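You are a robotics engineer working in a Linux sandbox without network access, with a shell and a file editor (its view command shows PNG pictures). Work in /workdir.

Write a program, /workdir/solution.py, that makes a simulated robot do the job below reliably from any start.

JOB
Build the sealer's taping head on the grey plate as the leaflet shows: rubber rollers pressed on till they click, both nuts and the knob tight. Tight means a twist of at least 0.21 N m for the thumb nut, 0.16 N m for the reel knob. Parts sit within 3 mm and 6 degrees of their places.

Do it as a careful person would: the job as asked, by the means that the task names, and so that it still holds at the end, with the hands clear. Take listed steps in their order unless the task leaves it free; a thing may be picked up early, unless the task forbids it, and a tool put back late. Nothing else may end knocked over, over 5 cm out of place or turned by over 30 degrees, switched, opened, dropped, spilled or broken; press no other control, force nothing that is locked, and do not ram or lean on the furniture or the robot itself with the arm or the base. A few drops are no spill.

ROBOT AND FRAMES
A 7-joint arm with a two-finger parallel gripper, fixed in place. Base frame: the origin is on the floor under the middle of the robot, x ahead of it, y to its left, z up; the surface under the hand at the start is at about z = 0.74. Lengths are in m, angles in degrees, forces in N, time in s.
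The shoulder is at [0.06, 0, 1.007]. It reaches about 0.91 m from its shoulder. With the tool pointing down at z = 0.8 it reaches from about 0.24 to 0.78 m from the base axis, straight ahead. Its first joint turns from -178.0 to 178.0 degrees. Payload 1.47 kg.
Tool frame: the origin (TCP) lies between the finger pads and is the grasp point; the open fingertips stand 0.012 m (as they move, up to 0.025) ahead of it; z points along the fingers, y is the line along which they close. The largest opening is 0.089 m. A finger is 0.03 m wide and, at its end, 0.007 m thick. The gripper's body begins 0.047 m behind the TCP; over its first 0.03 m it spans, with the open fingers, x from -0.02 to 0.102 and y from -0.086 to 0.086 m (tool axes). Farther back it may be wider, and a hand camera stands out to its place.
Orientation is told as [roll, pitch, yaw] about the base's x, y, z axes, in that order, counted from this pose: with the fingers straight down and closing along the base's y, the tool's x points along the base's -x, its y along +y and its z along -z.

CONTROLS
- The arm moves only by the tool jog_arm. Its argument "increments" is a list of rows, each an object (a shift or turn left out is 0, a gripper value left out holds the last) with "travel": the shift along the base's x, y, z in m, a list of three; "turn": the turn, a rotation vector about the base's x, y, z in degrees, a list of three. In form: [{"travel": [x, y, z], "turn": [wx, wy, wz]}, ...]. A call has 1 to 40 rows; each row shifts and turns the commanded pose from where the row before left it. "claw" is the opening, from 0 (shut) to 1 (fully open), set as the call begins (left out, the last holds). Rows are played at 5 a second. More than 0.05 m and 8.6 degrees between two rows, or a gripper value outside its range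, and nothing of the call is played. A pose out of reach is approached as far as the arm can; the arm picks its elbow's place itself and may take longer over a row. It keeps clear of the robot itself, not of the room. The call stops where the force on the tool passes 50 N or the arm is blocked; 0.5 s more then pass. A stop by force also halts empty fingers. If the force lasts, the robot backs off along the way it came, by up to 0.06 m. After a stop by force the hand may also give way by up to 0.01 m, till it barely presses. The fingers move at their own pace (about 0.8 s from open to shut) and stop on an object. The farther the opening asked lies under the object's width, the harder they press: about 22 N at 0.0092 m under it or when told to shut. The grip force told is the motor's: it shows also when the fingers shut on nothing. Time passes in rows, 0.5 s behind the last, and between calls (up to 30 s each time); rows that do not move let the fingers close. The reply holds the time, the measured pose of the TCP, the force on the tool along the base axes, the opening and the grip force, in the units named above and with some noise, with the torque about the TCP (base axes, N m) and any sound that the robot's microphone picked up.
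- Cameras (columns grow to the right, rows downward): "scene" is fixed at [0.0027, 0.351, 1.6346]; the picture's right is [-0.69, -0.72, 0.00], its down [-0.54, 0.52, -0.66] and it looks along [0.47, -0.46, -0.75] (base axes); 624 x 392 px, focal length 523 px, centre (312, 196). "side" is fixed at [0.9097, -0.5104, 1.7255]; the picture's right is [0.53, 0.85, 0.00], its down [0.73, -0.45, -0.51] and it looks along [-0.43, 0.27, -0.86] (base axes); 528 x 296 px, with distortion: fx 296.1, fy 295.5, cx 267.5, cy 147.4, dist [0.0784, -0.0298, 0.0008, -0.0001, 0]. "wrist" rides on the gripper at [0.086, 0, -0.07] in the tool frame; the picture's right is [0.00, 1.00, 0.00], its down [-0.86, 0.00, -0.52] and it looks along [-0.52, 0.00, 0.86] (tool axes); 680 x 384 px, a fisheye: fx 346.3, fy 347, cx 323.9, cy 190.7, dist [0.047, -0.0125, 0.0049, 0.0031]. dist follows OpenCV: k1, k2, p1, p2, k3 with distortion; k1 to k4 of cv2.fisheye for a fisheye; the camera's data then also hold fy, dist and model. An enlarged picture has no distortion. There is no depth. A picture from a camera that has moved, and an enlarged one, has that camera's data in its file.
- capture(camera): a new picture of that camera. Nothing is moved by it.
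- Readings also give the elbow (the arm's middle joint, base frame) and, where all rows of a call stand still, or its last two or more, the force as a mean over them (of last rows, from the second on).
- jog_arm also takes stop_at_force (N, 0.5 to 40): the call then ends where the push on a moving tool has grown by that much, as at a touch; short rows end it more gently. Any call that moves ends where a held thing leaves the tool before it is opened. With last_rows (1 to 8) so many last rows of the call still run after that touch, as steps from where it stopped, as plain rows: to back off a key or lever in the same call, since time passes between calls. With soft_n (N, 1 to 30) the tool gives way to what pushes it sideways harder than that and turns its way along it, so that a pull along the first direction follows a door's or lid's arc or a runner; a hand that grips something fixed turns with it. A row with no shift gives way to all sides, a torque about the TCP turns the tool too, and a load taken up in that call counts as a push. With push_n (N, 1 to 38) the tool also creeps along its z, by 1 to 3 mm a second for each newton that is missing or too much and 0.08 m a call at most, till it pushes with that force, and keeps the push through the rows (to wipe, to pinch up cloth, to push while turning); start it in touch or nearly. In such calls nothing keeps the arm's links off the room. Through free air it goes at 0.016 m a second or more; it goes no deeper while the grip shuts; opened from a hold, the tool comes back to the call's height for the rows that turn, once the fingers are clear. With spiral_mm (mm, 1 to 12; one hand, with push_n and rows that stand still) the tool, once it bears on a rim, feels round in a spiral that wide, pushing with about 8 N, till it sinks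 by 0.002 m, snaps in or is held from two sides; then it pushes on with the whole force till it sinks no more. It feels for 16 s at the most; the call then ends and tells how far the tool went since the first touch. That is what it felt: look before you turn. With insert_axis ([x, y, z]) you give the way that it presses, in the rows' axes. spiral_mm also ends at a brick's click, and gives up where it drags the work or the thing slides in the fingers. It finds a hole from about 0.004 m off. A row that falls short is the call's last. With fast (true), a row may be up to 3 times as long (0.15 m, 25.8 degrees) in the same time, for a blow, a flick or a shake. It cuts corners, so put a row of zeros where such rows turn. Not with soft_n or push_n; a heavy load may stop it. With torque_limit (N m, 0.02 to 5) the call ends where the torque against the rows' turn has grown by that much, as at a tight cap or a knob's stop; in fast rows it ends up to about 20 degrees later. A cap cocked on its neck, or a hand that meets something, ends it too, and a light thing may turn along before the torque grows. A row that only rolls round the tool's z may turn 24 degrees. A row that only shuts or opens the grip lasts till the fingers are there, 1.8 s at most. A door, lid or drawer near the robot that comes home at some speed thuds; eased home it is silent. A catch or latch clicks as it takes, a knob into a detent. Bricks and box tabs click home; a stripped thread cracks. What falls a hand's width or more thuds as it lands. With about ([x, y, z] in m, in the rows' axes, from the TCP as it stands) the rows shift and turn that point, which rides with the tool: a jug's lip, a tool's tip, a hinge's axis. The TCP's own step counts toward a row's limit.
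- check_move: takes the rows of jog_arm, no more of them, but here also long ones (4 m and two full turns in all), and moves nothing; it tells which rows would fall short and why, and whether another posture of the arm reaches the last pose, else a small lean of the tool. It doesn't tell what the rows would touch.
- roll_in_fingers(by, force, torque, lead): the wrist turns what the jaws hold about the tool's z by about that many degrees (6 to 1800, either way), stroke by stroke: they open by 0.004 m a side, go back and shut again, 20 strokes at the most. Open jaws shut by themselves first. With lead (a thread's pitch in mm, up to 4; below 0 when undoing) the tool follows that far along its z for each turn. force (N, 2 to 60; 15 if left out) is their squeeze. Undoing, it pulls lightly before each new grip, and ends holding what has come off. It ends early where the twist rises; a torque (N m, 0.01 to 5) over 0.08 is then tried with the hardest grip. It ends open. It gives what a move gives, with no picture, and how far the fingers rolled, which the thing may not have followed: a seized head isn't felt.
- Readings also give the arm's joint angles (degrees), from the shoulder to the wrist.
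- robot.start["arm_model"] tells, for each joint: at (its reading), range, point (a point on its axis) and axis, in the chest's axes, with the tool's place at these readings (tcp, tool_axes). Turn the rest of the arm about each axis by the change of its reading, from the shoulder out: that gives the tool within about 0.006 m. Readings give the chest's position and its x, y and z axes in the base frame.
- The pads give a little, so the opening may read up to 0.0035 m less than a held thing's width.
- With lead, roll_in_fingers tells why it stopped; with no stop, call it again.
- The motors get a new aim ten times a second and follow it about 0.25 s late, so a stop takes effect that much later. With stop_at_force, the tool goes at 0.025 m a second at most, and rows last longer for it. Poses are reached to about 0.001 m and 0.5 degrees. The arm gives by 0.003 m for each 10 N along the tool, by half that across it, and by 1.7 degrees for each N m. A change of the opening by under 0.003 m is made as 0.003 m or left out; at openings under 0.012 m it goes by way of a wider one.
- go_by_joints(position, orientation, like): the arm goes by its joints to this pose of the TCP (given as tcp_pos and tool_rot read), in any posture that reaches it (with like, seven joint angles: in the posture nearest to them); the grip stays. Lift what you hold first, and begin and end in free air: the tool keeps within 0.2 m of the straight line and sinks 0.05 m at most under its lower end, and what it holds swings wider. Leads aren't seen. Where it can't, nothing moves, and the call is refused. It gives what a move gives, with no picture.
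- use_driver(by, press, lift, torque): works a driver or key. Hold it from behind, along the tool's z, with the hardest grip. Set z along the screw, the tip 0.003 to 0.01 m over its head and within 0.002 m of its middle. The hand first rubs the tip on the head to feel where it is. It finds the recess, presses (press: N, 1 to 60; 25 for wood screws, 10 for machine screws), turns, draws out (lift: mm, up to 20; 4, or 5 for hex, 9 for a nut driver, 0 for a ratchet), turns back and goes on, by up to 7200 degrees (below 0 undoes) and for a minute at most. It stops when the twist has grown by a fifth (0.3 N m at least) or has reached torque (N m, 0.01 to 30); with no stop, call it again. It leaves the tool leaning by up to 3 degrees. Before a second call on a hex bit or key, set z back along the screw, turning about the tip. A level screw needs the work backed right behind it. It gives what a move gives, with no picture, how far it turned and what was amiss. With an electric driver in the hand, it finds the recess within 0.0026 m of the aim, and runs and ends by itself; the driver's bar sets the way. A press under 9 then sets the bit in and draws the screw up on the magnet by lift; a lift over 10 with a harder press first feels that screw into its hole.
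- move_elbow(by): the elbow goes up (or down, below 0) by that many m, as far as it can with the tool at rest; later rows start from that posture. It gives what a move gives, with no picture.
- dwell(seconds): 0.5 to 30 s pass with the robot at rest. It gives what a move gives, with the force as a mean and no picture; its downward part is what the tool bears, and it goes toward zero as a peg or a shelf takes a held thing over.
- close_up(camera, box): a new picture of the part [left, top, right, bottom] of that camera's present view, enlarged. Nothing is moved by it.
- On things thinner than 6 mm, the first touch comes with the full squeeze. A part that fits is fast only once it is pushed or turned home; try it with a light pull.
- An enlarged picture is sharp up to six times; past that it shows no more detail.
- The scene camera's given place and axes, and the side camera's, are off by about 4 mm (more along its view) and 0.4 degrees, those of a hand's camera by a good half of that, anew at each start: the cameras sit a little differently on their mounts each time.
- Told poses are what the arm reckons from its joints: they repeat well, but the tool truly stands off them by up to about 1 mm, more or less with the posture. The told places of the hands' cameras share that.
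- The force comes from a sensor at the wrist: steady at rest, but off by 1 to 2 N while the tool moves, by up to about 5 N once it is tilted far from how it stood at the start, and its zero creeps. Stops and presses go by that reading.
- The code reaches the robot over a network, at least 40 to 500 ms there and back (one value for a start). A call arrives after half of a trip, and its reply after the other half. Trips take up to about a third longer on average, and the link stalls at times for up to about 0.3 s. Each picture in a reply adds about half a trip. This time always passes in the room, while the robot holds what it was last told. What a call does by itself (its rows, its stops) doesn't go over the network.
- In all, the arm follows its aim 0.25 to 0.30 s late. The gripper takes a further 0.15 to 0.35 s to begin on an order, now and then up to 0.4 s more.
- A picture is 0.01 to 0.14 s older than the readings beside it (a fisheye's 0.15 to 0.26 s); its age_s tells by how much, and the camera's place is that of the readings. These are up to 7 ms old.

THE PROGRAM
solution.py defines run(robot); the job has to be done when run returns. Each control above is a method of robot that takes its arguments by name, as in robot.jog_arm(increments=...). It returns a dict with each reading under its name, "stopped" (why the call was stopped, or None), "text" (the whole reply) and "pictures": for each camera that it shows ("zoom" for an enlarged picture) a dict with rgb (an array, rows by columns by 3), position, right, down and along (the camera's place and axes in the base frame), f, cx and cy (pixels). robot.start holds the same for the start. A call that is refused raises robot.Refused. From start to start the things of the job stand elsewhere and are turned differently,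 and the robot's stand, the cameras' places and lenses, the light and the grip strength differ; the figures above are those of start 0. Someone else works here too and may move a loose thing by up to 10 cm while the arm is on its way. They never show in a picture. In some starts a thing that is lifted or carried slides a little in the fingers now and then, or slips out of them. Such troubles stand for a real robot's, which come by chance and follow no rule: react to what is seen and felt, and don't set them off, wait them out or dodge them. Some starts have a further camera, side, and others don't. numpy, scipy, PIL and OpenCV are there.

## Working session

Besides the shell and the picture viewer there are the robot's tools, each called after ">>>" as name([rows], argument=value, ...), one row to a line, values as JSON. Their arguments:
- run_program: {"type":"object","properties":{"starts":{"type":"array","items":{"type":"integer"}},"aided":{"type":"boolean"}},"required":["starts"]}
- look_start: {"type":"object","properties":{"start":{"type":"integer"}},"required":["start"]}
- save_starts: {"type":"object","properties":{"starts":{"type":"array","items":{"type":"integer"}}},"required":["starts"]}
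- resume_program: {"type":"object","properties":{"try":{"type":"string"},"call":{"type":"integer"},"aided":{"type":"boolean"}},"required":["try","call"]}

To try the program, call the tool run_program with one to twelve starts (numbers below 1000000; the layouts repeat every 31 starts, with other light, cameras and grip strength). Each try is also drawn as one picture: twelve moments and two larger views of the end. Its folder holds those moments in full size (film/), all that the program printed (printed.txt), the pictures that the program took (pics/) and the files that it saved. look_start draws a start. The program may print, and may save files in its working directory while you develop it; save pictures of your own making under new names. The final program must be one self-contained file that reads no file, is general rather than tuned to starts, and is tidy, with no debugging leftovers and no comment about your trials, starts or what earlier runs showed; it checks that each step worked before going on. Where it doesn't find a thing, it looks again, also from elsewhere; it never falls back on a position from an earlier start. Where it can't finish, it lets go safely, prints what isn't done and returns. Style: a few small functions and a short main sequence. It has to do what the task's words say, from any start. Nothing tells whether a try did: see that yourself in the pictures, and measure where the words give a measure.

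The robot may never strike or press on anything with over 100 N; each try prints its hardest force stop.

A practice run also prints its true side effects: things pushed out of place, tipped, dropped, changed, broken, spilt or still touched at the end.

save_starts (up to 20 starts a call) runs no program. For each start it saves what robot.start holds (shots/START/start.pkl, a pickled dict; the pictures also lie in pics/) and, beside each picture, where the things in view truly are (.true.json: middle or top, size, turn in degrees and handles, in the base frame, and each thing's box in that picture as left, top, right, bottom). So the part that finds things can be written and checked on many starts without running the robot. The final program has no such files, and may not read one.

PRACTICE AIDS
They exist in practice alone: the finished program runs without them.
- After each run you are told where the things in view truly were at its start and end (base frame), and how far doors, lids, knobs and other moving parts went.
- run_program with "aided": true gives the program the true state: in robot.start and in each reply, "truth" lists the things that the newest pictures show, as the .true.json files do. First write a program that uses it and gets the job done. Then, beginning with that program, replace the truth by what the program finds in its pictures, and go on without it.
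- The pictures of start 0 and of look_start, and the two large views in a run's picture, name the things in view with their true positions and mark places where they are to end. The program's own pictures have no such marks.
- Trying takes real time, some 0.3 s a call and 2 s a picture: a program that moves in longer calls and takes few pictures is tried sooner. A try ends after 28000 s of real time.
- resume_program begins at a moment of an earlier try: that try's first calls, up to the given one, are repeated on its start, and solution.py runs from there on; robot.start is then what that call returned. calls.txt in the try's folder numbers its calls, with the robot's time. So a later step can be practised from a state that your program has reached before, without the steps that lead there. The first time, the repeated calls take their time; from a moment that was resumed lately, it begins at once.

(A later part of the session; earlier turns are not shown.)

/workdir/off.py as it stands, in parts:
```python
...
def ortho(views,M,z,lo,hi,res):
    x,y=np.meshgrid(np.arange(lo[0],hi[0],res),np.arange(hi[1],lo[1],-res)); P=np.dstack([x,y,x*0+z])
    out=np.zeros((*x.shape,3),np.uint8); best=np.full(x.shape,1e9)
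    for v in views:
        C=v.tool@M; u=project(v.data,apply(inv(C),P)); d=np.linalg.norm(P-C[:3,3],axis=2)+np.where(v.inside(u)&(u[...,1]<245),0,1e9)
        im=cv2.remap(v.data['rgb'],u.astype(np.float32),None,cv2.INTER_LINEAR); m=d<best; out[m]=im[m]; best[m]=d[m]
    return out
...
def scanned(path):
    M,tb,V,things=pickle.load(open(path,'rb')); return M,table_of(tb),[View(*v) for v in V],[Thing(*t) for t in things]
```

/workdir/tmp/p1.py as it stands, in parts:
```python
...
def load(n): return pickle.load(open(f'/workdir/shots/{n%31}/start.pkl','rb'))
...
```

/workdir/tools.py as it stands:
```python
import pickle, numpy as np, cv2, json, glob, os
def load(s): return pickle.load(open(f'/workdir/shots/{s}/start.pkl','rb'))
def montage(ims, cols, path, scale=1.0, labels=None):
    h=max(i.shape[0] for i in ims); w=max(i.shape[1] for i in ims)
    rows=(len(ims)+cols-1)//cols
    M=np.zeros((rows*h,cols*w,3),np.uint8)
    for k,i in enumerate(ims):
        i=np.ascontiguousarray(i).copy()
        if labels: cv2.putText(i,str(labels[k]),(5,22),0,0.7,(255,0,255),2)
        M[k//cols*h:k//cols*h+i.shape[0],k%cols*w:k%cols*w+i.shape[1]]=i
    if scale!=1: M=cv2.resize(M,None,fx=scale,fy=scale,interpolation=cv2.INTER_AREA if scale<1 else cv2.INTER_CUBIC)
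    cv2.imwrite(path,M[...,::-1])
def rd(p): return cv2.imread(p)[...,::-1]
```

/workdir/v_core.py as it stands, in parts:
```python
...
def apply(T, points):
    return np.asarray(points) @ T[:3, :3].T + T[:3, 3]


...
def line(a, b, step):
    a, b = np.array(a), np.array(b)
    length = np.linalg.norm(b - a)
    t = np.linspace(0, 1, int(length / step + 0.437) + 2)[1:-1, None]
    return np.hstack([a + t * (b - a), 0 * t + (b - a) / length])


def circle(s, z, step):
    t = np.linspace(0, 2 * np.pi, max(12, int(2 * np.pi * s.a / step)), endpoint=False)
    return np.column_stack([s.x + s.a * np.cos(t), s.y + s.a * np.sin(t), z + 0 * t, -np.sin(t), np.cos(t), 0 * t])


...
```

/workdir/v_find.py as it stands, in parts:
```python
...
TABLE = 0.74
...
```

```bash
cd /workdir && cat v_core.py v_fit.py; cat t_log.py t_e12.py t_skip.py tmp/p1.py tmp/r8.py tmp/ed.py sh.sh br.sh
```

```text
"""Builds the carton sealer's taping head.

The hand camera surveys the table, and shape models are fitted to the edges in its pictures. Each part is then
taken, measured in the fingers, brought over its pin and let down by touch, in the order of the leaflet.
"""
import re
from collections import namedtuple
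from contextlib import suppress
from functools import cache, lru_cache
from itertools import cycle, product

import cv2
import numpy as np
from scipy.spatial import cKDTree
from scipy.spatial.transform import Rotation


# ---------------------------------------------------------------- shapes and poses

MM = 0.001
Solid = namedtuple('Solid', 'kind x y a b z0 z1')


def cyl(x, y, radius, z0, z1, kind='cyl'):
    return Solid(kind, *(MM * np.array([x, y, radius, radius, z0, z1])))


def hole(x, y, radius, z0, z1):
    return cyl(x, y, radius, z0, z1, 'hole')


def box(x0, x1, y0, y1, z0, z1):
    return Solid('box', *(MM * np.array([(x0 + x1) / 2, (y0 + y1) / 2, abs(x1 - x0) / 2, abs(y1 - y0) / 2, z0, z1])))


def pose(shift=(0, 0, 0), turn=(0, 0, 0)):
    """A 4x4 pose from a shift (m) and a rotation vector (degrees)."""
    T = np.eye(4)
    T[:3, :3] = Rotation.from_rotvec(np.array(turn, float), degrees=True).as_matrix()
    T[:3, 3] = shift
    return T


inv = np.linalg.inv


def apply(T, points):
    return np.asarray(points) @ T[:3, :3].T + T[:3, 3]


def raised(T, height):
    return pose((0, 0, height)) @ T


def rotation_of(T):
    return Rotation.from_matrix(T[:3, :3]).as_rotvec(degrees=True)


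def apart(T, other):
    """How far two poses differ (m); a degree counts as a millimetre."""
    return max(np.linalg.norm((T - other)[:3, 3]), np.linalg.norm(rotation_of(T @ inv(other))) * MM)


def hidden(points, eye, solids, margin=-0.3 * MM):
    """Which points have one of the solids between them and the eye."""
    ray = eye - points + 1e-9
    result = np.zeros(len(points), bool)
    for s in solids:
        if s.kind == 'hole':
            continue
        start = points - [s.x, s.y, (s.z0 + s.z1) / 2]
        half = np.array([s.a, s.b, (s.z1 - s.z0) / 2]) + margin
        ends = np.array([(-half - start) / ray, (half - start) / ray])
        enter, leave = ends.min(0).max(1), ends.max(0).min(1)
        if s.kind == 'cyl':
            speed = (ray[:, :2] ** 2).sum(1)
            middle = -(start[:, :2] * ray[:, :2]).sum(1) / speed
            square = middle ** 2 - ((start[:, :2] ** 2).sum(1) - half[0] ** 2) / speed
            chord = np.sqrt(np.maximum(square, 0))
            enter, leave = np.maximum(enter, middle - chord), np.minimum(leave, middle + chord)
        result |= np.maximum(enter, 0) < np.minimum(leave, 1)
    return result


def line(a, b, step):
    a, b = np.array(a), np.array(b)
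    length = np.linalg.norm(b - a)
    t = np.linspace(0, 1, int(length / step + 0.437) + 2)[1:-1, None]
    return np.hstack([a + t * (b - a), 0 * t + (b - a) / length])


def circle(s, z, step):
    t = np.linspace(0, 2 * np.pi, max(12, int(2 * np.pi * s.a / step)), endpoint=False)
    return np.column_stack([s.x + s.a * np.cos(t), s.y + s.a * np.sin(t), z + 0 * t, -np.sin(t), np.cos(t), 0 * t])


def all_edges(solids, eye, step):
    found = []
    for s in solids:
        if s.kind == 'box':
            corners = [(s.x + i * s.a, s.y + j * s.b) for i, j in ((-1, -1), (1, -1), (1, 1), (-1, 1))]
            for a, b in zip(corners, corners[1:] + corners[:1]):
                found += [line((*a, z), (*b, z), step) for z in (s.z0, s.z1)]
                found.append(line((*a, s.z0), (*a, s.z1), step))
            continue
        found += [circle(s, z, step / 2 if s.kind == 'hole' else step) for z in (s.z0, s.z1)]
        distance = np.hypot(eye[0] - s.x, eye[1] - s.y)
        if s.kind == 'cyl' and distance > 1.5 * s.a:
            for side in (-1, 1):
                t = np.arctan2(eye[1] - s.y, eye[0] - s.x) + side * np.arccos(s.a / distance)
                rim = (s.x + s.a * np.cos(t), s.y + s.a * np.sin(t))
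                found.append(line((*rim, s.z0), (*rim, s.z1), step))
    return np.vstack(found)


def edges(solids, eye, step):
    """Points and tangents of the edges and outlines that the eye sees, in the solids' own frame."""
    found = all_edges(solids, eye, step)
    found = found[~hidden(found[:, :3], eye, solids)]
    return found[:, :3], found[:, 3:]


def fill(solids, step):
    """A grid of points inside the solids and outside their holes."""
    blocks = []
    for s in solids:
        if s.kind != 'hole':
            spans = ((s.x - s.a, s.x + s.a), (s.y - s.b, s.y + s.b), (s.z0, s.z1))
            grid = np.stack(np.meshgrid(*(np.linspace(a, b, int((b - a) / step) + 2) for a, b in spans)), -1).reshape(-1, 3)
            blocks.append(grid if s.kind == 'box' else grid[np.hypot(*(grid[:, :2] - [s.x, s.y]).T) < s.a + step / 4])
    points = np.vstack(blocks)
    for s in solids:
        if s.kind == 'hole':
            points = points[np.hypot(*(points[:, :2] - [s.x, s.y]).T) > s.a]
    return points


# ---------------------------------------------------------------- fitting shapes to pictures

def finger_reach(opening):
    """How far the fingertips stand ahead of the TCP at this opening."""
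    return float(np.interp(opening, [0, 0.02, 0.04, 0.06, 0.075, 0.089], [0.025, 0.0248, 0.0234, 0.0202, 0.0166, 0.012]))


def finger_solids(opening):
    """The fingers and their links in the tool frame."""
    gap, tip = opening / 2 / MM, finger_reach(opening) / MM
    steps = [(15.5, 0, 7, -40, 0), (11, 0, 14, -40, -17), (16, 1, 25, -60, -36), (16, 10, 42, -75, -48)]
    return [box(-wide, wide, side * (gap + inner), side * (gap + outer), tip + back, tip + front)
            for wide, inner, outer, back, front in steps for side in (-1, 1)]


class View:
    """A picture of the hand camera, with the pose of the tool that carried it."""

    def __init__(self, picture, tool, opening):
        self.data, self.tool, self.fingers = picture, tool, finger_solids(opening)

    def smoothed(self):
        return cv2.GaussianBlur(self.data['rgb'].astype(np.float32), (0, 0), 0.8)

    @lru_cache(4)
    def slopes(self):
        return np.dstack([cv2.Scharr(self.smoothed(), -1, *d, scale=1 / 32) for d in ((1, 0), (0, 1))])

    def eye(self, mount):
        return (self.tool @ mount)[:3, 3]

    def pixels(self, mount, points):
        return project(self.data, apply(inv(self.tool @ mount), points))

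    def inside(self, pixels):
        return ((pixels > 2) & (pixels < np.array(self.data['rgb'].shape[1::-1]) - 3)).all(-1)

    def sees(self, mount, points, margin=MM):
        """Which points are in the picture and not behind the fingers."""
        behind = hidden(apply(inv(self.tool), points), mount[:3, 3], self.fingers, margin)
        return self.inside(self.pixels(mount, points)) & ~behind


def project(data, points):
    """Pixels of points given in the camera frame."""
    depth, off_axis = np.maximum(points[..., 2], 1e-3), np.hypot(points[..., 0], points[..., 1]) + 1e-9
    scale = 1 / depth
    if data.get('model') == 'fisheye':
        angle = np.arctan2(off_axis, depth)
        scale = angle * np.polyval([*data['dist'][::-1], 1], angle ** 2) / off_axis
    return points[..., :2] * scale[..., None] * [data['f'], data.get('fy', data['f'])] + [data['cx'], data['cy']]


def sample(image, pixels):
    pixels = pixels.astype(np.float32)
    return np.dstack([cv2.remap(image[..., i:i + 3], pixels, None, cv2.INTER_LINEAR)
                      for i in range(0, image.shape[2], 3)])


Matches = namedtuple('Matches', 'points normals pixels weights metres')


def match_edges(view, mount, solids, place, reach, others=()):
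    """For the model's visible edge points, the best picture edge within reach along each normal."""
    to_camera = inv(view.tool @ mount) @ place
    eye = inv(to_camera)[:3, 3]
    points, tangents = edges(solids, eye, 1.5 * MM)
    pixels = project(view.data, apply(to_camera, points))
    keep = view.sees(mount, apply(place, points), 0.7 * MM)
    for other in others:
        to_other = inv(other.pose) @ place
        keep &= ~hidden(apply(to_other, points), apply(to_other, eye), SHAPES[other.kind], MM)
    if not keep.any():
        return None
    points, pixels = points[keep], pixels[keep]
    along = project(view.data, apply(to_camera, points + 1e-4 * tangents[keep])) - pixels
    along /= np.linalg.norm(along, axis=1, keepdims=True) + 1e-9
    normals = along[:, ::-1] * [1, -1]
    metres = np.linalg.norm(points - eye, axis=1) / view.data['f']
    span = max(reach / np.median(metres), 2)
    offsets = np.arange(-int(span) - 1, int(span) + 2)
    track = pixels[:, None] + offsets[:, None] * normals[:, None]
    slopes = sum(sample(view.slopes(), track + k * along[:, None]) for k in (-2, 0, 2)) / 3
    across, sideways = (np.linalg.norm(slopes[..., :3] * d[:, :1, None] + slopes[..., 3:] * d[:, 1:, None], axis=2)
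                        for d in (normals, along))
    middle = across[:, 1:-1]
    peaks = (middle >= across[:, :-2]) & (middle > across[:, 2:]) & view.inside(track[:, 1:-1])
    strength = np.maximum(across - 2.5 * sideways - 1, 0)[:, 1:-1] * peaks
    best = (np.sqrt(strength) * np.exp(-(offsets[1:-1] / span) ** 2)).argmax(1)
    rows = np.arange(len(points))
    a, b, c = (across[rows, best + k] for k in range(3))
    shift = offsets[best + 1] + np.clip((a - c) / (2 * (a + c - 2 * b) - 1e-6), -0.5, 0.5)
    weights = strength[rows, best] / (strength[rows, best] + 6)
    return Matches(points, normals, pixels + shift[:, None] * normals, weights, metres)


def misses(view, mount, place, found):
    """How far (m) each matched edge lies from the model's."""
    pixels = project(view.data, apply(inv(view.tool @ mount) @ place, found.points))
    return ((pixels - found.pixels) * found.normals).sum(1) * found.metres


def nudged(T, change):
    """A pose shifted (mm), and perhaps turned (degrees), in its own frame."""
    return T @ pose(np.multiply(change[:3], MM), change[3:] if len(change) > 3 else (0, 0, 0))


def fit(views, mount, thing, spread, reaches, others=(), pivot=None, mount_spread=None):
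    """Bring a model onto the edges in the views; spread is how far (mm, degrees) each freedom may be off.

    Returns its pose, the camera mount, and the share of its visible edges that the pictures bear out.
    """
    spread = np.array([*spread, *(mount_spread or [])], float)
    x, share, solids, place = np.zeros(len(spread)), 0, SHAPES[thing.kind], thing.pose
    pivot = place if pivot is None else pivot

    def unpack(x):
        return nudged(pivot, x[:6]) @ inv(pivot) @ place, nudged(mount, x[6:]) if mount_spread else mount

    def residuals(x, pairs):
        return np.concatenate([misses(view, *unpack(x)[::-1], found) for view, found in pairs]) / MM

    for reach in reaches:
        pairs = [(view, match_edges(view, unpack(x)[1], solids, unpack(x)[0], reach * MM, others)) for view in views]
        pairs = [pair for pair in pairs if pair[1]]
        if not pairs:
            return place, mount, 0
        error, strength = residuals(x, pairs), np.concatenate([found.weights for _, found in pairs])
        slope = np.transpose([residuals(x + 0.01 * unit, pairs) - error for unit in np.eye(len(x))]) / 0.01
        step = 0 * x
        for _ in range(8):
            weight = 10 * strength / (1 + ((error + slope @ step) / (reach / 3)) ** 2) ** 2
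            step = -np.linalg.solve(slope.T @ (slope * weight[:, None]) + np.diag(spread ** -2),
                                    slope.T @ (weight * error) + x / spread ** 2)
        x = x + step
        share = np.mean((strength > 0.2) & (abs(error + slope @ step) < reaches[-1] / 2))
    return *unpack(x), share


import pickle, time as _time, sys as _sys
np.set_printoptions(precision=1, suppress=True, linewidth=220)
LOG = open('log.txt', 'w', buffering=1); CALLS = [0]; TRUTH = [None]; BENCH = [None]
def log(*a): print(f'{CALLS[0]:4d}', *a, file=LOG)
def vec(T): return np.r_[T[:3, 3] / MM, rotation_of(T)]
_print = print
def print(*a, **k):
    if k: return _print(*a, **k)
    log('!!', *a)
    if isinstance(a[-1], ValueError):
        import traceback; log(traceback.format_exc())
    if a[0] != 'trouble:': _print(*a)
_STD = ('clock','tcp_pos','tool_rot','force','torque','gripper_width','grip_force','joint angles','elbow','chest position','chest axes')
class _Robot:
    def __init__(s, r): s.r, s.start, s.Refused = r, r.start, r.Refused
    def __getattr__(s, name):
        def call(**k):
            CALLS[0] += 1
            if _time.time() - T0 > CAP: raise TimeoutError('wall cap')
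            try: r = getattr(s.r, name)(**k)
            except s.Refused as e: CALLS[0] -= 1; log('    REFUSED', name, e); raise
            if r.get('truth'): TRUTH[0] = r['truth']
            if 'tcp_pos' in r and name not in ('capture', 'close_up'):
                extra = [l[:110] for l in r['text'].split('\n') if l.split(':')[0] not in _STD and not l.startswith(('joints allow', 'stopped in', 'truth', 'mean force', 'strokes')) and l.strip()]
                if r['stopped'] or name == 'roll_in_fingers' or k.get('claw') == 0 or r.get('heard'):
                    log('   ', name[:4], 's%s' % k['stop_at_force'] if 'stop_at_force' in k else 'shut' if k.get('claw') == 0 else '', 'F', np.array(r['force']), 'z %.1f w %.1f g %.0f' % (r['tcp_pos'][2] * 1e3 - 740, r['gripper_width'] * 1e3, r['grip_force']), re.sub(r'the force on the tool changed.*|; the commanded.*|stopped in ', '', r['stopped'] or '')[:80], r.get('heard') or '', r.get('fingers rolled') or '')
            return r
        return call
def draw(v, mount, things, name):
    im = v.data['rgb'].copy()
    for kind, P, colour in things:
        tc = inv(v.tool @ mount) @ P
        p, _ = edges(SHAPES[kind], inv(tc)[:3, 3], .002); p = p[~hidden(apply(mount @ tc, p), mount[:3, 3], v.fingers, .0007)]
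        for u in project(v.data, apply(tc, p)):
            if v.inside(u): cv2.circle(im, (int(u[0] * 8), int(u[1] * 8)), 7, colour, -1, cv2.LINE_AA, 3)
    cv2.imwrite(name, im[..., ::-1])
def _pack(views): return [(v.data, v.tool, 2 * (abs(v.fingers[1].y) - v.fingers[1].b)) for v in views]
def _dump(who, views, mount, kind, P0, P, others, spread=None, reaches=None, pivot=None):
    for i, v in enumerate(views[:2]): draw(v, mount, [(kind, P, (255, 0, 255))], f'f{CALLS[0]:04d}_{who}{"b" * i}_{kind.split()[0]}.jpg')
    pickle.dump((_pack(views), mount, kind, P0, spread, reaches, [(o.kind, o.pose) for o in others], pivot), open(f'f{CALLS[0]:04d}_{who}_{kind.split()[0]}.pkl', 'wb'))
_fit = fit; LAST = [None]
def fit(views, mount, thing, spread, reaches, others=(), pivot=None, mount_spread=None):
    P, M, share = _fit(views, mount, thing, spread, reaches, others, pivot, mount_spread)
    who = _sys._getframe(1).f_code.co_name; SHARES.append(share); LAST[0] = views
    if who == 'look_at_load' and spread[0] == 1 or who in ('take_aim', 'height_over_seat'):
        pv = thing.pose if pivot is None else pivot
        if who == 'take_aim': log('  fit', who, thing.kind, vec(inv(pv) @ P @ inv(thing.pose) @ pv), '%.2f' % share, versus(thing.kind, P))
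        _dump(who, views, mount, thing.kind, thing.pose, P, others, spread, reaches, pivot)
    return P, M, share
_calibrate = Bench.calibrate
def _cal(self, plate):
    P = plate.pose
    try: _calibrate(self, plate)
    finally:
        log('  calib', vec(inv(P) @ plate.pose), 'mount', vec(inv(self.hand.told_mount) @ self.hand.mount), '%.2f>%.2f' % (max(SHARES[-46:-1]), SHARES[-1]), versus('plate', plate.pose))
        _dump('calibrate', LAST[0], self.hand.mount, 'plate', P, plate.pose, [])
Bench.calibrate = _cal
_confirm = confirm; _lose = Bench.lose; PENDING = []
def _lost(self, thing):
    while PENDING: PENDING.pop()()
    log('  LOSE', thing.kind); _lose(self, thing)
Bench.lose = _lost
def confirm(bench, thing, reaches):
    n, m, P = len(SHARES), thing.middle, thing.pose
    def tell():
        S = SHARES[n:]
        if not S: return
        log('  conf', thing.kind, (thing.middle - m) / MM, rotation_of(thing.pose @ inv(P)), '%.2f' % S[0], 'multi %.2f' % max(S[1:10]) if len(S) > 2 else '', 'flip %.2f' % S[-1] if len(S) in (2, 11) else '', versus(thing.kind, thing.pose))
        _dump('confirm', LAST[0], bench.hand.mount, thing.kind, P, thing.pose, bench.others(thing), None, reaches)
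    PENDING.append(tell)
    try: return _confirm(bench, thing, reaches)
    finally:
        while PENDING: PENDING.pop()()
_examine = Bench.examine
def _exam(self, thing):
    n, m, P = len(SHARES), thing.middle, thing.pose; ok = _examine(self, thing)
    log('  exam', thing.kind, 'ok' if ok else 'FAILED', m / MM, (thing.middle - m) / MM, rotation_of(thing.pose @ inv(P)), 'best %.2f last %.2f' % (max(SHARES[n:]), SHARES[-1]), versus(thing.kind, thing.pose))
    _dump('examine', LAST[0], self.hand.mount, thing.kind, P, thing.pose, self.others(thing)); return ok
Bench.examine = _exam
SHARES = []; T0 = _time.time(); CAP = 6000
NAMES={'taping head plate':'plate','long swing arm':'long arm','short swing arm':'short arm','spacer tube':'spacer','wiping brush':'brush','cover plate':'cover','reel hub':'hub','parcel tape roll':'tape','thumb nut':'nut','reel knob':'knob'}
def versus(kind, P):
    T = [t for t in TRUTH[0] or [] if NAMES.get(t['name'], t['name']) == kind or t['name'] == 'rubber roller' and kind in ('red roller', 'black roller')]
    if not T: return ''
    c = apply(P, (cloud(kind).min(0) + cloud(kind).max(0)) / 2); t = min(T, key=lambda t: np.linalg.norm(c - t['centre'])); d = (t['centre'] - c) / MM
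    return f"TRUE {d} tilt {t['tilt']}/{tilt(P):.0f}" if abs(d).max() > 3 or abs(min(t['tilt'], 180 - t['tilt']) - tilt(P)) > 2 or kind in TORQUES and (t['tilt'] > 135) != (P[2, 2] < -.7) else ''
_locate = locate
def locate(layers, table, kind, *a):
    C = _locate(layers, table, kind, *a)
    if not C or BENCH[0] or C[0][0] < 1.5 or versus(kind, C[0][1].pose): log('  locate', kind, [(round(float(q), 2), c.middle / MM, round(tilt(c.pose))) for q, c in C[:3]], versus(kind, C[0][1].pose) if C else '')
    return C
_take = take
def take(bench, thing, way):
    log('TAKE', thing.kind, thing.middle / MM, 'tilt %.0f/%.0f' % (tilt(way.tool), np.degrees(np.arccos(thing.pose[2, 2].clip(-1, 1)))), '>%.0f/%.0f' % (tilt(way.goal @ inv(way.place) @ way.tool), tilt(way.goal)), 'awk%.0f' % (way.grip.width / MM) if way.grip.spare < .012 else '', bench.arm.solve(way.tool).round())
    _take(bench, thing, way)
_look_at_load = look_at_load
def look_at_load(bench, target):
    before = bench.held; v = _look_at_load(bench, target); d = vec(bench.held @ inv(before))
    log('  load', bench.load.kind, d, '%.2f' % SHARES[-8], '%.2f' % max(SHARES[-7:]), versus(bench.load.kind, bench.load.pose))
    draw(v, bench.hand.mount, [(bench.load.kind, bench.load.pose, (255, 0, 255))], f'f{CALLS[0]:04d}_load_{bench.load.kind.split()[0]}.jpg')
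    return v
_put_on = put_on
def put_on(bench, step, goal):
    goal = _put_on(bench, step, goal); h = bench.hand
    if step.kind in TORQUES:
        R = inv(goal @ inv(bench.held))[:3, :3]; P = h.pose @ bench.held
        log('  ENGAGED', step.kind, 'off %s F %s' % tuple(np.round(v, 2).tolist() for v in (R @ (P - goal)[:3, 3] / MM, R @ np.array(h.reading['force']))))
    return goal
_hos = height_over_seat
def height_over_seat(bench, thing, goal):
    h = _hos(bench, thing, goal); log('  seat', thing.kind, h if h is None else '%.1f' % (h / MM), '%.2f' % max(SHARES[-2:]), versus(thing.kind, goal)); return h
_fit_part = fit_part
def fit_part(bench, step):
    BENCH[0] = bench; h = bench.hand
    pickle.dump((h.mount, h.told_mount, vars(bench.table), [(t.kind, t.pose, t.fitted) for t in bench.things], [s is step for s in STEPS].index(True)), open(f'state{CALLS[0]:04d}.pkl', 'wb'))
    log('STEP', step.kind, 'clock %.0f wall %.0f cpu %.0f' % (h.reading['clock'], _time.time() - T0, _time.process_time()))
    return _fit_part(bench, step)
_layers = Bench.layers
def _lay(self, views):
    pickle.dump((self.hand.mount, vars(self.table), _pack(views), [(t.kind, t.pose) for t in self.things]), open(f'scan{CALLS[0]:04d}.pkl', 'wb'))
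    if not self.things: log('  table', vec(self.table.pose), self.table.white * 100, len(views))
    return _layers(self, views)
Bench.layers = _lay
_run = run
RESUME = None
def run(robot):
    robot = _Robot(robot)
    try:
        if RESUME:
            mount, told, table, things, k = pickle.loads(RESUME)
            def survey(b):
                b.hand.mount, b.hand.told_mount, b.table = mount, told, Table.__new__(Table); vars(b.table).update(table)
                for kind, P, fitted in things: b.things.append(Thing(kind, P)); b.things[-1].fitted = fitted; b.things[-1].sure = P[2, 2] > .99
                b.first_views = b.scan(BEARINGS)
            Bench.survey = survey; del STEPS[:k]
        _run(robot)
    except Exception:
        import traceback; log(traceback.format_exc()); _print("CRASH")
    log('END wall %.0f' % (_time.time() - T0))

STEPS[:] = [s for s in STEPS if s.kind in ('long arm', 'short arm', 'red roller', 'black roller')]
_fix = fix_in_place
def fix_in_place(bench, step, thing, goal):
    h = bench.hand; grip, held = bench.grip, bench.held
    ok = _fix(bench, step, thing, goal)
    if step.base == 'plate': return ok
    log('SOUNDS', h.sounds, [t for t in TRUTH[0] if t['name'] == 'rubber roller' and np.linalg.norm(t['centre'] - thing.middle) < .02])
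    tool = thing.pose @ inv(bench.held); h.grip(.05); h.reach(raised(tool, .03)); h.reach(tool); h.grip(0)
    def sweep(dz, n, limit):
        out = []
        for _ in range(n):
            h.do('jog_arm', raised(h.aim, dz), increments=[{'travel': [0, 0, dz]}, {}, {}]); f = h.reading['force'][2]
            out.append('%.1f:%.0f%s' % ((h.pose[2, 3] - tool[2, 3]) / MM, f, '*' if h.reading.get('heard') else ''))
            if abs(f) > limit: break
        log('SWEEP', ' '.join(out)); h.look(); log('   truth', [t['centre'] for t in TRUTH[0] if t['name'] == 'rubber roller' and np.linalg.norm((t['centre'] - thing.middle)[:2]) < .02])
    sweep(MM, 12, 25); sweep(-MM, 20, 25); sweep(MM, 16, 25)
    h.grip(.05); bench.rise()
    return True


def tighten(hand, kind): return True
_hos2 = height_over_seat
def height_over_seat(bench, thing, goal):
    h = _hos2(bench, thing, goal); return 0 if thing.kind in TORQUES else h
from sets import *
def load(n): return pickle.load(open(f'/workdir/shots/{n%31}/start.pkl','rb'))
def state(path):
    M,told,tb,things,k=pickle.load(open(path,'rb')); n=int(path.split('start')[1].split('/')[0]); T=[]
    for kind,P,fitted in things: T.append(Thing(kind,P)); T[-1].fitted=fitted
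    return Arm(load(n)),table_of(tb),T
if __name__=='__main__':
    arm,tb,T=state('/workdir/runs/029_start187/state0046.pkl'); t=[o for o in T if o.kind=='hub'][0]
    pts=np.vstack([o.points for o in T if o is not t]+[arm.column,tb.wall])
    print([(o.kind,o.middle.round(2)) for o in T if o.kind in('leaflet','hub')], np.hypot(*(t.middle-arm.shoulder)[:2]))
    G=free_places(arm,'hub',UPRIGHT,tb,pts); print(len(G),{tuple(g[:2,3].round(2)) for g in G})
    W=sorted(grasps(arm,t,GRIPS['hub'],range(-180,180,5),G[0] if G else pose(),pts),key=lambda p:-p[0]); print(len(W),[(round(v),round(tilt(w.tool))) for v,w in W[:10]])
from p1 import *
from multiprocessing import Pool
import time
def scene(n):
    f=[f for m,f in scans() if f and m%31==n][0]; M,tb,V,T=scanned(f)
    things=[Thing(k if k!='roller' else 'red roller',P) for k,P in truth(n)]
    st=sorted(glob.glob(os.path.dirname(f)+'/state0*.pkl'))
    if st: things=[Thing(k,P) for k,P,_ in pickle.load(open(st[0],'rb'))[3]]
    return Arm(load(n)),tb,things
def chain(arm,tb,things,t):
    pts=np.vstack([o.points for o in things if o is not t]+[arm.column,tb.wall]); step=[s for s in STEPS if s.kind==t.kind][0]
    base=[o for o in things if o.kind=='plate'][0].pose
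    if step.base!='plate': s0=[s for s in STEPS if s.kind==step.base][0]; base=base@s0.seat@pose(turn=(0,0,s0.yaws[0]))
    seats=[base@step.seat@pose(turn=(0,0,y)) for y in step.yaws]; out=[]; t0=time.time(); P0=t.pose
    for _ in range(5):
        w=plan(arm,t,GRIPS[t.kind],[0],seats,pts)
        if w: out.append('fit'); break
        w=plan_regrasp(arm,t,tb,pts,seats)
        if not w: out.append('NONE'); break
        g=w.goal@inv(w.place)@w.tool
        out.append('%s%.0f>%.0f:%.0f'%('*'*(w.grip.spare<.012),tilt(w.tool),tilt(g),np.degrees(np.arccos(np.clip(w.goal[2,2],-1,1))))); t.pose=w.goal
    t.pose=P0
    return ' '.join(out)+' %.0fs'%(time.time()-t0)
def work(n):
    arm,tb,things=scene(n); rng=np.random.default_rng(n); out=[f'== {n}']
    for kind in ('nut','knob','brush','short arm','spacer','cover'):
        if not any(o.kind==kind for o in things): continue
        t=[o for o in things if o.kind==kind][0]; P0=t.pose; tree=cKDTree(np.vstack([o.points for o in things if o is not t]))
        for turn in RESTS.get(kind,[UPRIGHT])[-3:][int(kind not in('cover','brush')):]:
            for _ in range(300):
                t.pose=pose((*(P0[:2,3]+rng.normal(0,.05,2)),TABLE),(0,0,rng.uniform(0,360)))@resting(kind,turn)
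                d=tree.query(t.points)[0].min()
                if .002<d<(.012 if kind=='cover' else 1) and tb.margin(t.points).min()>0: break
            out.append(f'  {kind} {turn} r{np.hypot(*(t.middle-arm.shoulder)[:2]):.2f} gap{d*1e3:.0f}: '+chain(arm,tb,things,t))
        t.pose=P0
    return '\n'.join(out)
if __name__=='__main__': print('\n'.join(Pool(2).map(work,[int(a) for a in sys.argv[1:]],1)))
def sub(path, old, new):
    s=open(path).read(); assert s.count(old)==1,(path,old,s.count(old)); open(path,'w').write(s.replace(old,new))
def cut(path, start, end, new):
    s=open(path).read(); i=s.index(start); j=s.index(end,i) if end else len(s); open(path,'w').write(s[:i]+new+s[j:])
#!/bin/bash
# compact log
sed -e "s/  */ /g; s/\[ /[/g; s/ \]/]/g; s/-0\. /0 /g; s/\. / /g; s/\.\]/]/g; s/array//g; s/the force on the tool changed.*//; s/; the commanded.*//; s/ *$//" "$1/log.txt"
#!/bin/bash
# troubles only
for d in "$@"; do echo "== $d $(grep -c TAKE $d/log.txt) takes, $(grep -c 's10 \|s8 ' $d/log.txt) stops, $(grep END $d/log.txt | cut -c1-40)"; ./sh.sh $d | awk '/STEP/{k=$3" "$4} /!!|REFUSED|Error|calib|exam.*(FAILED|TRUE)|seat.*(None|TRUE)|conf.*TRUE|TAKE.*(awk)/{sub(/trouble: /,""); print substr($0,1,130) " <" k ">"}'; done
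```

```bash
cd /workdir && grep -h "table" runs/038_start250/log.txt | head -3; grep -h -i "left the\|leaves\|slip" runs/03*/log.txt | cut -c1-200 | head -20; ls runs/038_start250/ runs/038_start250/film | head -80; cat tmp/sets.py; cat off.py | head -60
```

```text
  45   table [652.2 -18.3 740.    0.    0.    0.5] [  6.5 -12.7] 15
 289     jog_  F [-0.3 -0.2 -0.5] z 145.6 w 0.0 g 23 row 5: the held thing left the tool  
 289 !! trouble: stopped in row 5: the held thing left the tool; the commanded pose is now the measured one
 222     roll  F [-0.3  0.4  0.3] z 100.7 w 41.6 g 0 it turns too hard, or the strokes slip, at about 0.26 N m  140.0
 246     roll  F [-0.7  0.   0.4] z 99.9 w 41.6 g 0 it turns too hard, or the strokes slip, at about 0.29 N m  244.0
 249     roll  F [-0.4  0.2 -0.2] z 99.8 w 41.6 g 0 it turns too hard, or the strokes slip, at about 0.30 N m  627.0
 258     roll  F [-0.1 -0.2  0.4] z 99.4 w 41.2 g 0 it turns too hard, or the strokes slip, at about 0.28 N m  140.0
 246     go_b  F [-2.2  0.8 -0.6] z 151.4 w 0.0 g 22 the held thing left the tool thud 
 246 !! trouble: the held thing left the tool; the commanded pose is now the measured one
 109     go_b  F [-0.9 -4.5  0.5] z 173.8 w 0.0 g 22 the held thing left the tool thud 
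 109 !! trouble: the held thing left the tool; the commanded pose is now the measured one
 201     jog_  F [ 0.8  0.1 -0.2] z 175.5 w 0.0 g 23 row 5: the held thing left the tool thud 
 201 !! trouble: stopped in row 5: the held thing left the tool; the commanded pose is now the measured one
 333     jog_  F [ 0.7  0.3 -0.3] z 142.4 w 0.0 g 21 row 5: the held thing left the tool  
 333 !! trouble: stopped in row 5: the held thing left the tool; the commanded pose is now the measured one
 152     go_b  F [-0.1 -0.9 -0.5] z 174.8 w 0.0 g 21 the held thing left the tool thud 
 152 !! trouble: the held thing left the tool; the commanded pose is now the measured one
 185     jog_  F [-0.9 -0.9  0.1] z 149.3 w 0.0 g 21 row 5: the held thing left the tool thud 
 185 !! trouble: stopped in row 5: the held thing left the tool; the commanded pose is now the measured one
 239     go_b  F [ 1.3 -1.5  3.9] z 173.3 w 0.0 g 21 the held thing left the tool  
 239 !! trouble: the held thing left the tool; the commanded pose is now the measured one
runs/038_start250/:
calls.txt
f0058_calibrate_plate.jpg
f0058_calibrate_plate.pkl
f0058_calibrateb_plate.jpg
f0063_confirm_long.jpg
f0063_confirm_long.pkl
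f0066_confirm_long.jpg
f0066_confirm_long.pkl
f0075_load_long.jpg
f0075_look_at_load_long.jpg
f0075_look_at_load_long.pkl
f0075_take_aim_plate.jpg
f0075_take_aim_plate.pkl
f0081_height_over_seat_long.jpg
f0081_height_over_seat_long.pkl
f0086_confirm_short.jpg
f0086_confirm_short.pkl
f0089_confirm_short.jpg
f0089_confirm_short.pkl
f0099_load_short.jpg
f0099_look_at_load_short.jpg
f0099_look_at_load_short.pkl
f0099_take_aim_plate.jpg
f0099_take_aim_plate.pkl
f0104_height_over_seat_short.jpg
f0104_height_over_seat_short.pkl
f0112_examine_red.jpg
f0112_examine_red.pkl
f0112_examineb_red.jpg
f0116_confirm_red.jpg
f0116_confirm_red.pkl
f0119_confirm_red.jpg
f0119_confirm_red.pkl
film
film.png
log.txt
pics
printed.txt
scan0045.pkl
scan0058.pkl
scan0137.pkl
scan0176.pkl
scan0218.pkl
scan0254.pkl
scan0293.pkl
scan0335.pkl
scan0374.pkl
scan0416.pkl
scan0452.pkl
scan0491.pkl
scan0533.pkl
scan0572.pkl
scan0614.pkl
scan0650.pkl
scan0689.pkl
scan0731.pkl
scan0770.pkl
scan0812.pkl
scan0848.pkl
scan0887.pkl
solution.py
state0058.pkl
state0081.pkl
state0104.pkl
state0137.pkl
state0176.pkl
state0218.pkl
state0254.pkl
state0293.pkl
state0335.pkl
state0374.pkl
state0416.pkl
state0452.pkl
state0491.pkl
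state0533.pkl
state0572.pkl
state0614.pkl
state0650.pkl
state0689.pkl
import sys; sys.path.insert(0,'/workdir')
from off import *
import re
def scans():
    out=[]
    for d in sorted(glob.glob('/workdir/runs/02[5-9]_*')+glob.glob('/workdir/runs/03*')):
        f=sorted(glob.glob(d+'/scan0*.pkl'))
        if f and int(f[0][-8:-4])<70: out.append((int(d.split('start')[1]),f[0]))
    return out+[(n,None) for n in (63,65,68,70,71,73,77,81)]
def get(n,f):
    if f: M,tb,V,T=scanned(f)
    else:
        _,M,V,_=calibrated(n); tb=Table(Layers(V,M,rungs=1)); T=[Thing(k,P) for k,P in truth(n) if k=='plate']
    return M,tb,V,T
from tools import *
exec(''.join(open(f'/workdir/{n}.py').read() for n in ['v_core','v_parts','v_fit','v_find','v_search','m_arm','m_plan','m_bench','m_act']))
np.set_printoptions(precision=2,suppress=True,linewidth=200)
def vec(T): return np.r_[T[:3,3]/MM,rotation_of(T)]
def pic(path):
    d=json.load(open(path+'.json')); d['rgb']=np.ascontiguousarray(rd(path+'.png')); return d
def draw(v,mount,things,step=.0015):
    im=v.data['rgb'].copy()
    for S,P in things:
        tc=inv(v.tool@mount)@P
        p,_=edges(S,inv(tc)[:3,3],step); p=p[~hidden(apply(mount@tc,p),mount[:3,3],v.fingers,.0007)]
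        for u in project(v.data,apply(tc,p)):
            if v.inside(u): cv2.circle(im,(int(u[0]*8),int(u[1]*8)),7,(255,0,255),-1,cv2.LINE_AA,3)
    return im
def survey(n):
    M,L=pickle.load(open(glob.glob(f'/workdir/runs/*_start{n}/log.pkl')[-1],'rb')); return M,[View(*l) for l in L]
def ortho(views,M,z,lo,hi,res):
    x,y=np.meshgrid(np.arange(lo[0],hi[0],res),np.arange(hi[1],lo[1],-res)); P=np.dstack([x,y,x*0+z])
    out=np.zeros((*x.shape,3),np.uint8); best=np.full(x.shape,1e9)
    for v in views:
        C=v.tool@M; u=project(v.data,apply(inv(C),P)); d=np.linalg.norm(P-C[:3,3],axis=2)+np.where(v.inside(u)&(u[...,1]<245),0,1e9)
        im=cv2.remap(v.data['rgb'],u.astype(np.float32),None,cv2.INTER_LINEAR); m=d<best; out[m]=im[m]; best[m]=d[m]
    return out
NAMES={'taping head plate':'plate','long swing arm':'long arm','short swing arm':'short arm','knurled roller':'knurled roller','guide roller':'guide roller','spacer tube':'spacer','wiping brush':'brush','cover plate':'cover','reel hub':'hub','parcel tape roll':'tape','rubber roller':'roller','thumb nut':'nut','reel knob':'knob'}
def truth(n):
    T=[]
    for f in glob.glob(f'/workdir/shots/{n%31}/pics/*.true.json'):
        for t in json.load(open(f))['things']:
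            if not any(t['name']==u['name'] and t['centre']==u['centre'] for u in T): T.append(t)
    out=[]
    for t in T:
        k=NAMES[t['name']]
        if t['tilt']>45:
            H={'roller':50,'spacer':58}.get(k,55)
            P=pose(t['centre'],(0,0,t['yaw']+90))@pose(turn=(0,90,0))@pose((0,0,-H/2000))
        else:
            P=pose((*t['centre'][:2],t['foot_top_z'][0]),(0,0,t['yaw']))@pose({'long arm':(-.046,0,0),'short arm':(-.037,0,0),'brush':(0,.008,0)}.get(k,(0,0,0)))
        out.append((k,P))
    return out
def calibrated(n):
    M0,V=survey(n); T=truth(n); P=[p for k,p in T if k=='plate'][0]
    near=sorted(V,key=lambda v:np.linalg.norm(v.tool[:2,3]-P[:2,3]))[:5]
    P,M,sh=fit(near,M0,Thing('plate',P),(.3,.3,.01,.05,.05,2),(8,5,3,2,1.5,1,1),mount_spread=(3,3,4,.3,.3,.3))
    return M0,M,V,T
def dump(path):
    V,M,kind,P,spread,reaches,others,pivot=pickle.load(open(path,'rb'))
    return [View(*v) for v in V],M,Thing(kind,P),spread,reaches,[Thing(*o) for o in others],pivot

def camera_pose(p): return frame([p[k] for k in ('right','down','along')],p['position'])
def table_of(d):
    t=Table.__new__(Table); vars(t).update(d); return t
def scanned(path):
    M,tb,V,things=pickle.load(open(path,'rb')); return M,table_of(tb),[View(*v) for v in V],[Thing(*t) for t in things]
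```

```bash
cd /workdir && cat > tmp/tb2.py <<'E'
from sets import *
M,tb,V,T=scanned('/workdir/runs/038_start250/scan0045.pkl')
M2,tb2,V2,T2=scanned('/workdir/runs/038_start250/scan0176.pkl')
lo,hi,res=(0,-.9),(1.2,1.1),.0025
im=ortho(V+V2,M,TABLE,lo,hi,res)
def px(p): return (int((p[0]-lo[0])/res),int((hi[1]-p[1])/res))
c=apply(tb.pose,[(-.35,-.6,0),(.35,-.6,0),(.35,.6,0),(-.35,.6,0)])
for a,b in zip(c,np.roll(c,1,0)): cv2.line(im,px(a),px(b),(255,0,255),1)
cv2.circle(im,px((.51,.70)),8,(255,0,0),1)
S=load(250)
sc=S['pictures']['scene']['rgb']
out=np.zeros((800,480+624,3),np.uint8); out[:,:480]=im[:800,:480]; out[:392,480:]=sc
if 'side' in S['pictures']: s=S['pictures']['side']['rgb']; out[400:400+s.shape[0],480:480+s.shape[1]]=s
cv2.imwrite('/workdir/tmp/tb2.png',out[...,::-1])
E
cd tmp && python3 tb2.py; grep -v "^ *[0-9]* *fit" ../runs/038_start250/log.txt | sed -n 1,45p | cut -c1-200; tail -5 ../runs/038_start250/printed.txt | cut -c1-600
```

```text
  45   table [652.2 -18.3 740.    0.    0.    0.5] [  6.5 -12.7] 15
  45   locate plate [(1.99, array([535.7, -15.5, 749.5]), 1), (1.35, array([535.7, -49.9, 749.6]), 0), (1.32, array([535.8, -33.2, 749.6]), 0)] TRUE [ 1.8 -3.1 -0.8] tilt 0/1
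  58   calib [ 3.3  1.2  0.1 -0.7 -0.1 -0.1] mount [ 1.7  1.  -1.8 -0.3 -0.   0.1] 0.57>0.60 
  58   locate red roller [(2.29, array([527.5, 450.4, 757. ]), 88), (1.28, array([533.6, 460.6, 758. ]), 80), (1.25, array([537.3, 442.9, 755.7]), 71)] TRUE [-0.5  0.6  0. ] tilt 90/88
  58 STEP long arm clock 81 wall 318 cpu 139
  58 TAKE long arm [442.5 292.8 756. ] tilt 0/0 >0/0  [ 35.  22.   0. 118.  -0.  40. -46.]
  63   conf long arm [ 0.8 -0.1 -0. ] [ 0.  -0.1  0. ] 0.95   
  66   conf long arm [-0.1  0.1 -0. ] [ 0.  -0.1 -0.1] 0.96   
  69     jog_ shut F [ 0.  -0.2  0.2] z 58.8 w 17.9 g 22   
  75   load long arm [ 0.2 -0.  -0.  -0.2  0.  -0.2] 0.90 0.91 
  81   seat long arm 0.5 0.96 
  81 STEP short arm clock 149 wall 367 cpu 142
  81 TAKE short arm [374.7 362.1 757.1] tilt 0/0 >0/0  [ 47.  21.   0. 120.  -0.  39. -18.]
  86   conf short arm [ 0.6 -0.5 -0. ] [-0.  -0.1 -0.4] 0.97   
  89   conf short arm [ 0.3  0.3 -0. ] [ 0. -0. -0.] 0.96   
  92     jog_ shut F [ 0.  -0.1  0.1] z 58.7 w 17.7 g 23   
  99   load short arm [-0.1  0.1 -0.  -0.1  0.   0. ] 0.86 0.86 
 104   seat short arm 0.5 0.95 
 104 STEP red roller clock 187 wall 404 cpu 144
 112   exam red roller ok [527.5 450.4 757. ] [-0.5  0.5 -0. ] [2.  0.5 0.7] best 0.93 last 0.79 
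 112 TAKE red roller [527.  450.8 756.9] tilt 33/90 >60/0  [ 56.  62.   0.  56. -31.  77. -29.]
 116   conf red roller [ 1.2 -0.7  0. ] [-0.  -0.   0.1] 1.00   
 119   conf red roller [-0.2 -0.9  0. ] [-0.  -0.  -0.4] 0.99   
 122     jog_ shut F [-0.6 -0.2  0.7] z 35.6 w 34.0 g 23   
 124     jog_  F [-0.2 -0.1  0.3] z 190.1 w 0.0 g 19 row 4: the held thing left the tool thud 
 124 !! trouble: stopped in row 4: the held thing left the tool; the commanded pose is now the measured one
 125   LOSE red roller
 137   locate red roller [] 
 137 STEP red roller clock 239 wall 454 cpu 154
 176   locate red roller [(-0.85, array([989.1, -76.9, 756.9]), 90), (-1.03, array([977.1, -62.9, 765.1]), 0), (-1.06, array([965.1, -72.9, 765.1]), 0)] TRUE [-289.1  213.9    0.1] tilt 90/90
 176 STEP red roller clock 278 wall 494 cpu 161
 218   locate red roller [] 
 218 STEP red roller clock 327 wall 539 cpu 168
 254   locate red roller [(-0.75, array([973. , -75.2, 756.9]), 90), (-1.02, array([961. , -61.2, 765.1]), 0), (-1.05, array([955. , -75.2, 765.1]), 0)] TRUE [-273.   212.2    0.1] tilt 90/90
 254 STEP red roller clock 372 wall 578 cpu 175
 293   locate red roller [] 
 293 STEP red roller clock 417 wall 622 cpu 182
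 335   locate red roller [] 
 335 STEP red roller clock 464 wall 675 cpu 189
 374   locate red roller [(-0.83, array([989.4, -71.2, 756.9]), 90), (-0.99, array([967.4, -73.2, 765.1]), 0), (-1.04, array([979.4, -63.2, 765.1]), 0)] TRUE [-289.4  208.2    0.1] tilt 90/90
 374 STEP red roller clock 512 wall 728 cpu 197
 416   locate red roller [] 
 416 STEP red roller clock 557 wall 778 cpu 203
 452   locate red roller [(-0.78, array([972.7, -75. , 756.9]), 90), (-0.94, array([954.7, -73. , 765.1]), 0), (-1.23, array([970.7, -77. , 765.1]), 0)] TRUE [-272.7  212.     0.1] tilt 90/90
 452 STEP red roller clock 599 wall 823 cpu 209
not done: red roller, black rollerTraceback (most recent call last):
  File "/workdir/tmp/tb2.py", line 10, in <module>
    S=load(250)
  File "/workdir/tools.py", line 2, in load
    def load(s): return pickle.load(open(f'/workdir/shots/{s}/start.pkl','rb'))
                                    ~~~~^^^^^^^^^^^^^^^^^^^^^^^^^^^^^^^^^^^^^^
FileNotFoundError: [Errno 2] No such file or directory: '/workdir/shots/250/start.pkl'
```

View /workdir/tmp/tb2.png

```text
The path /workdir/tmp/tb2.png does not exist. Please provide a valid path.
```

```bash
cd /workdir/tmp && sed -i 's/load(250)/load(250%31)/' tb2.py && python3 tb2.py
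```

```text
(no output)
```

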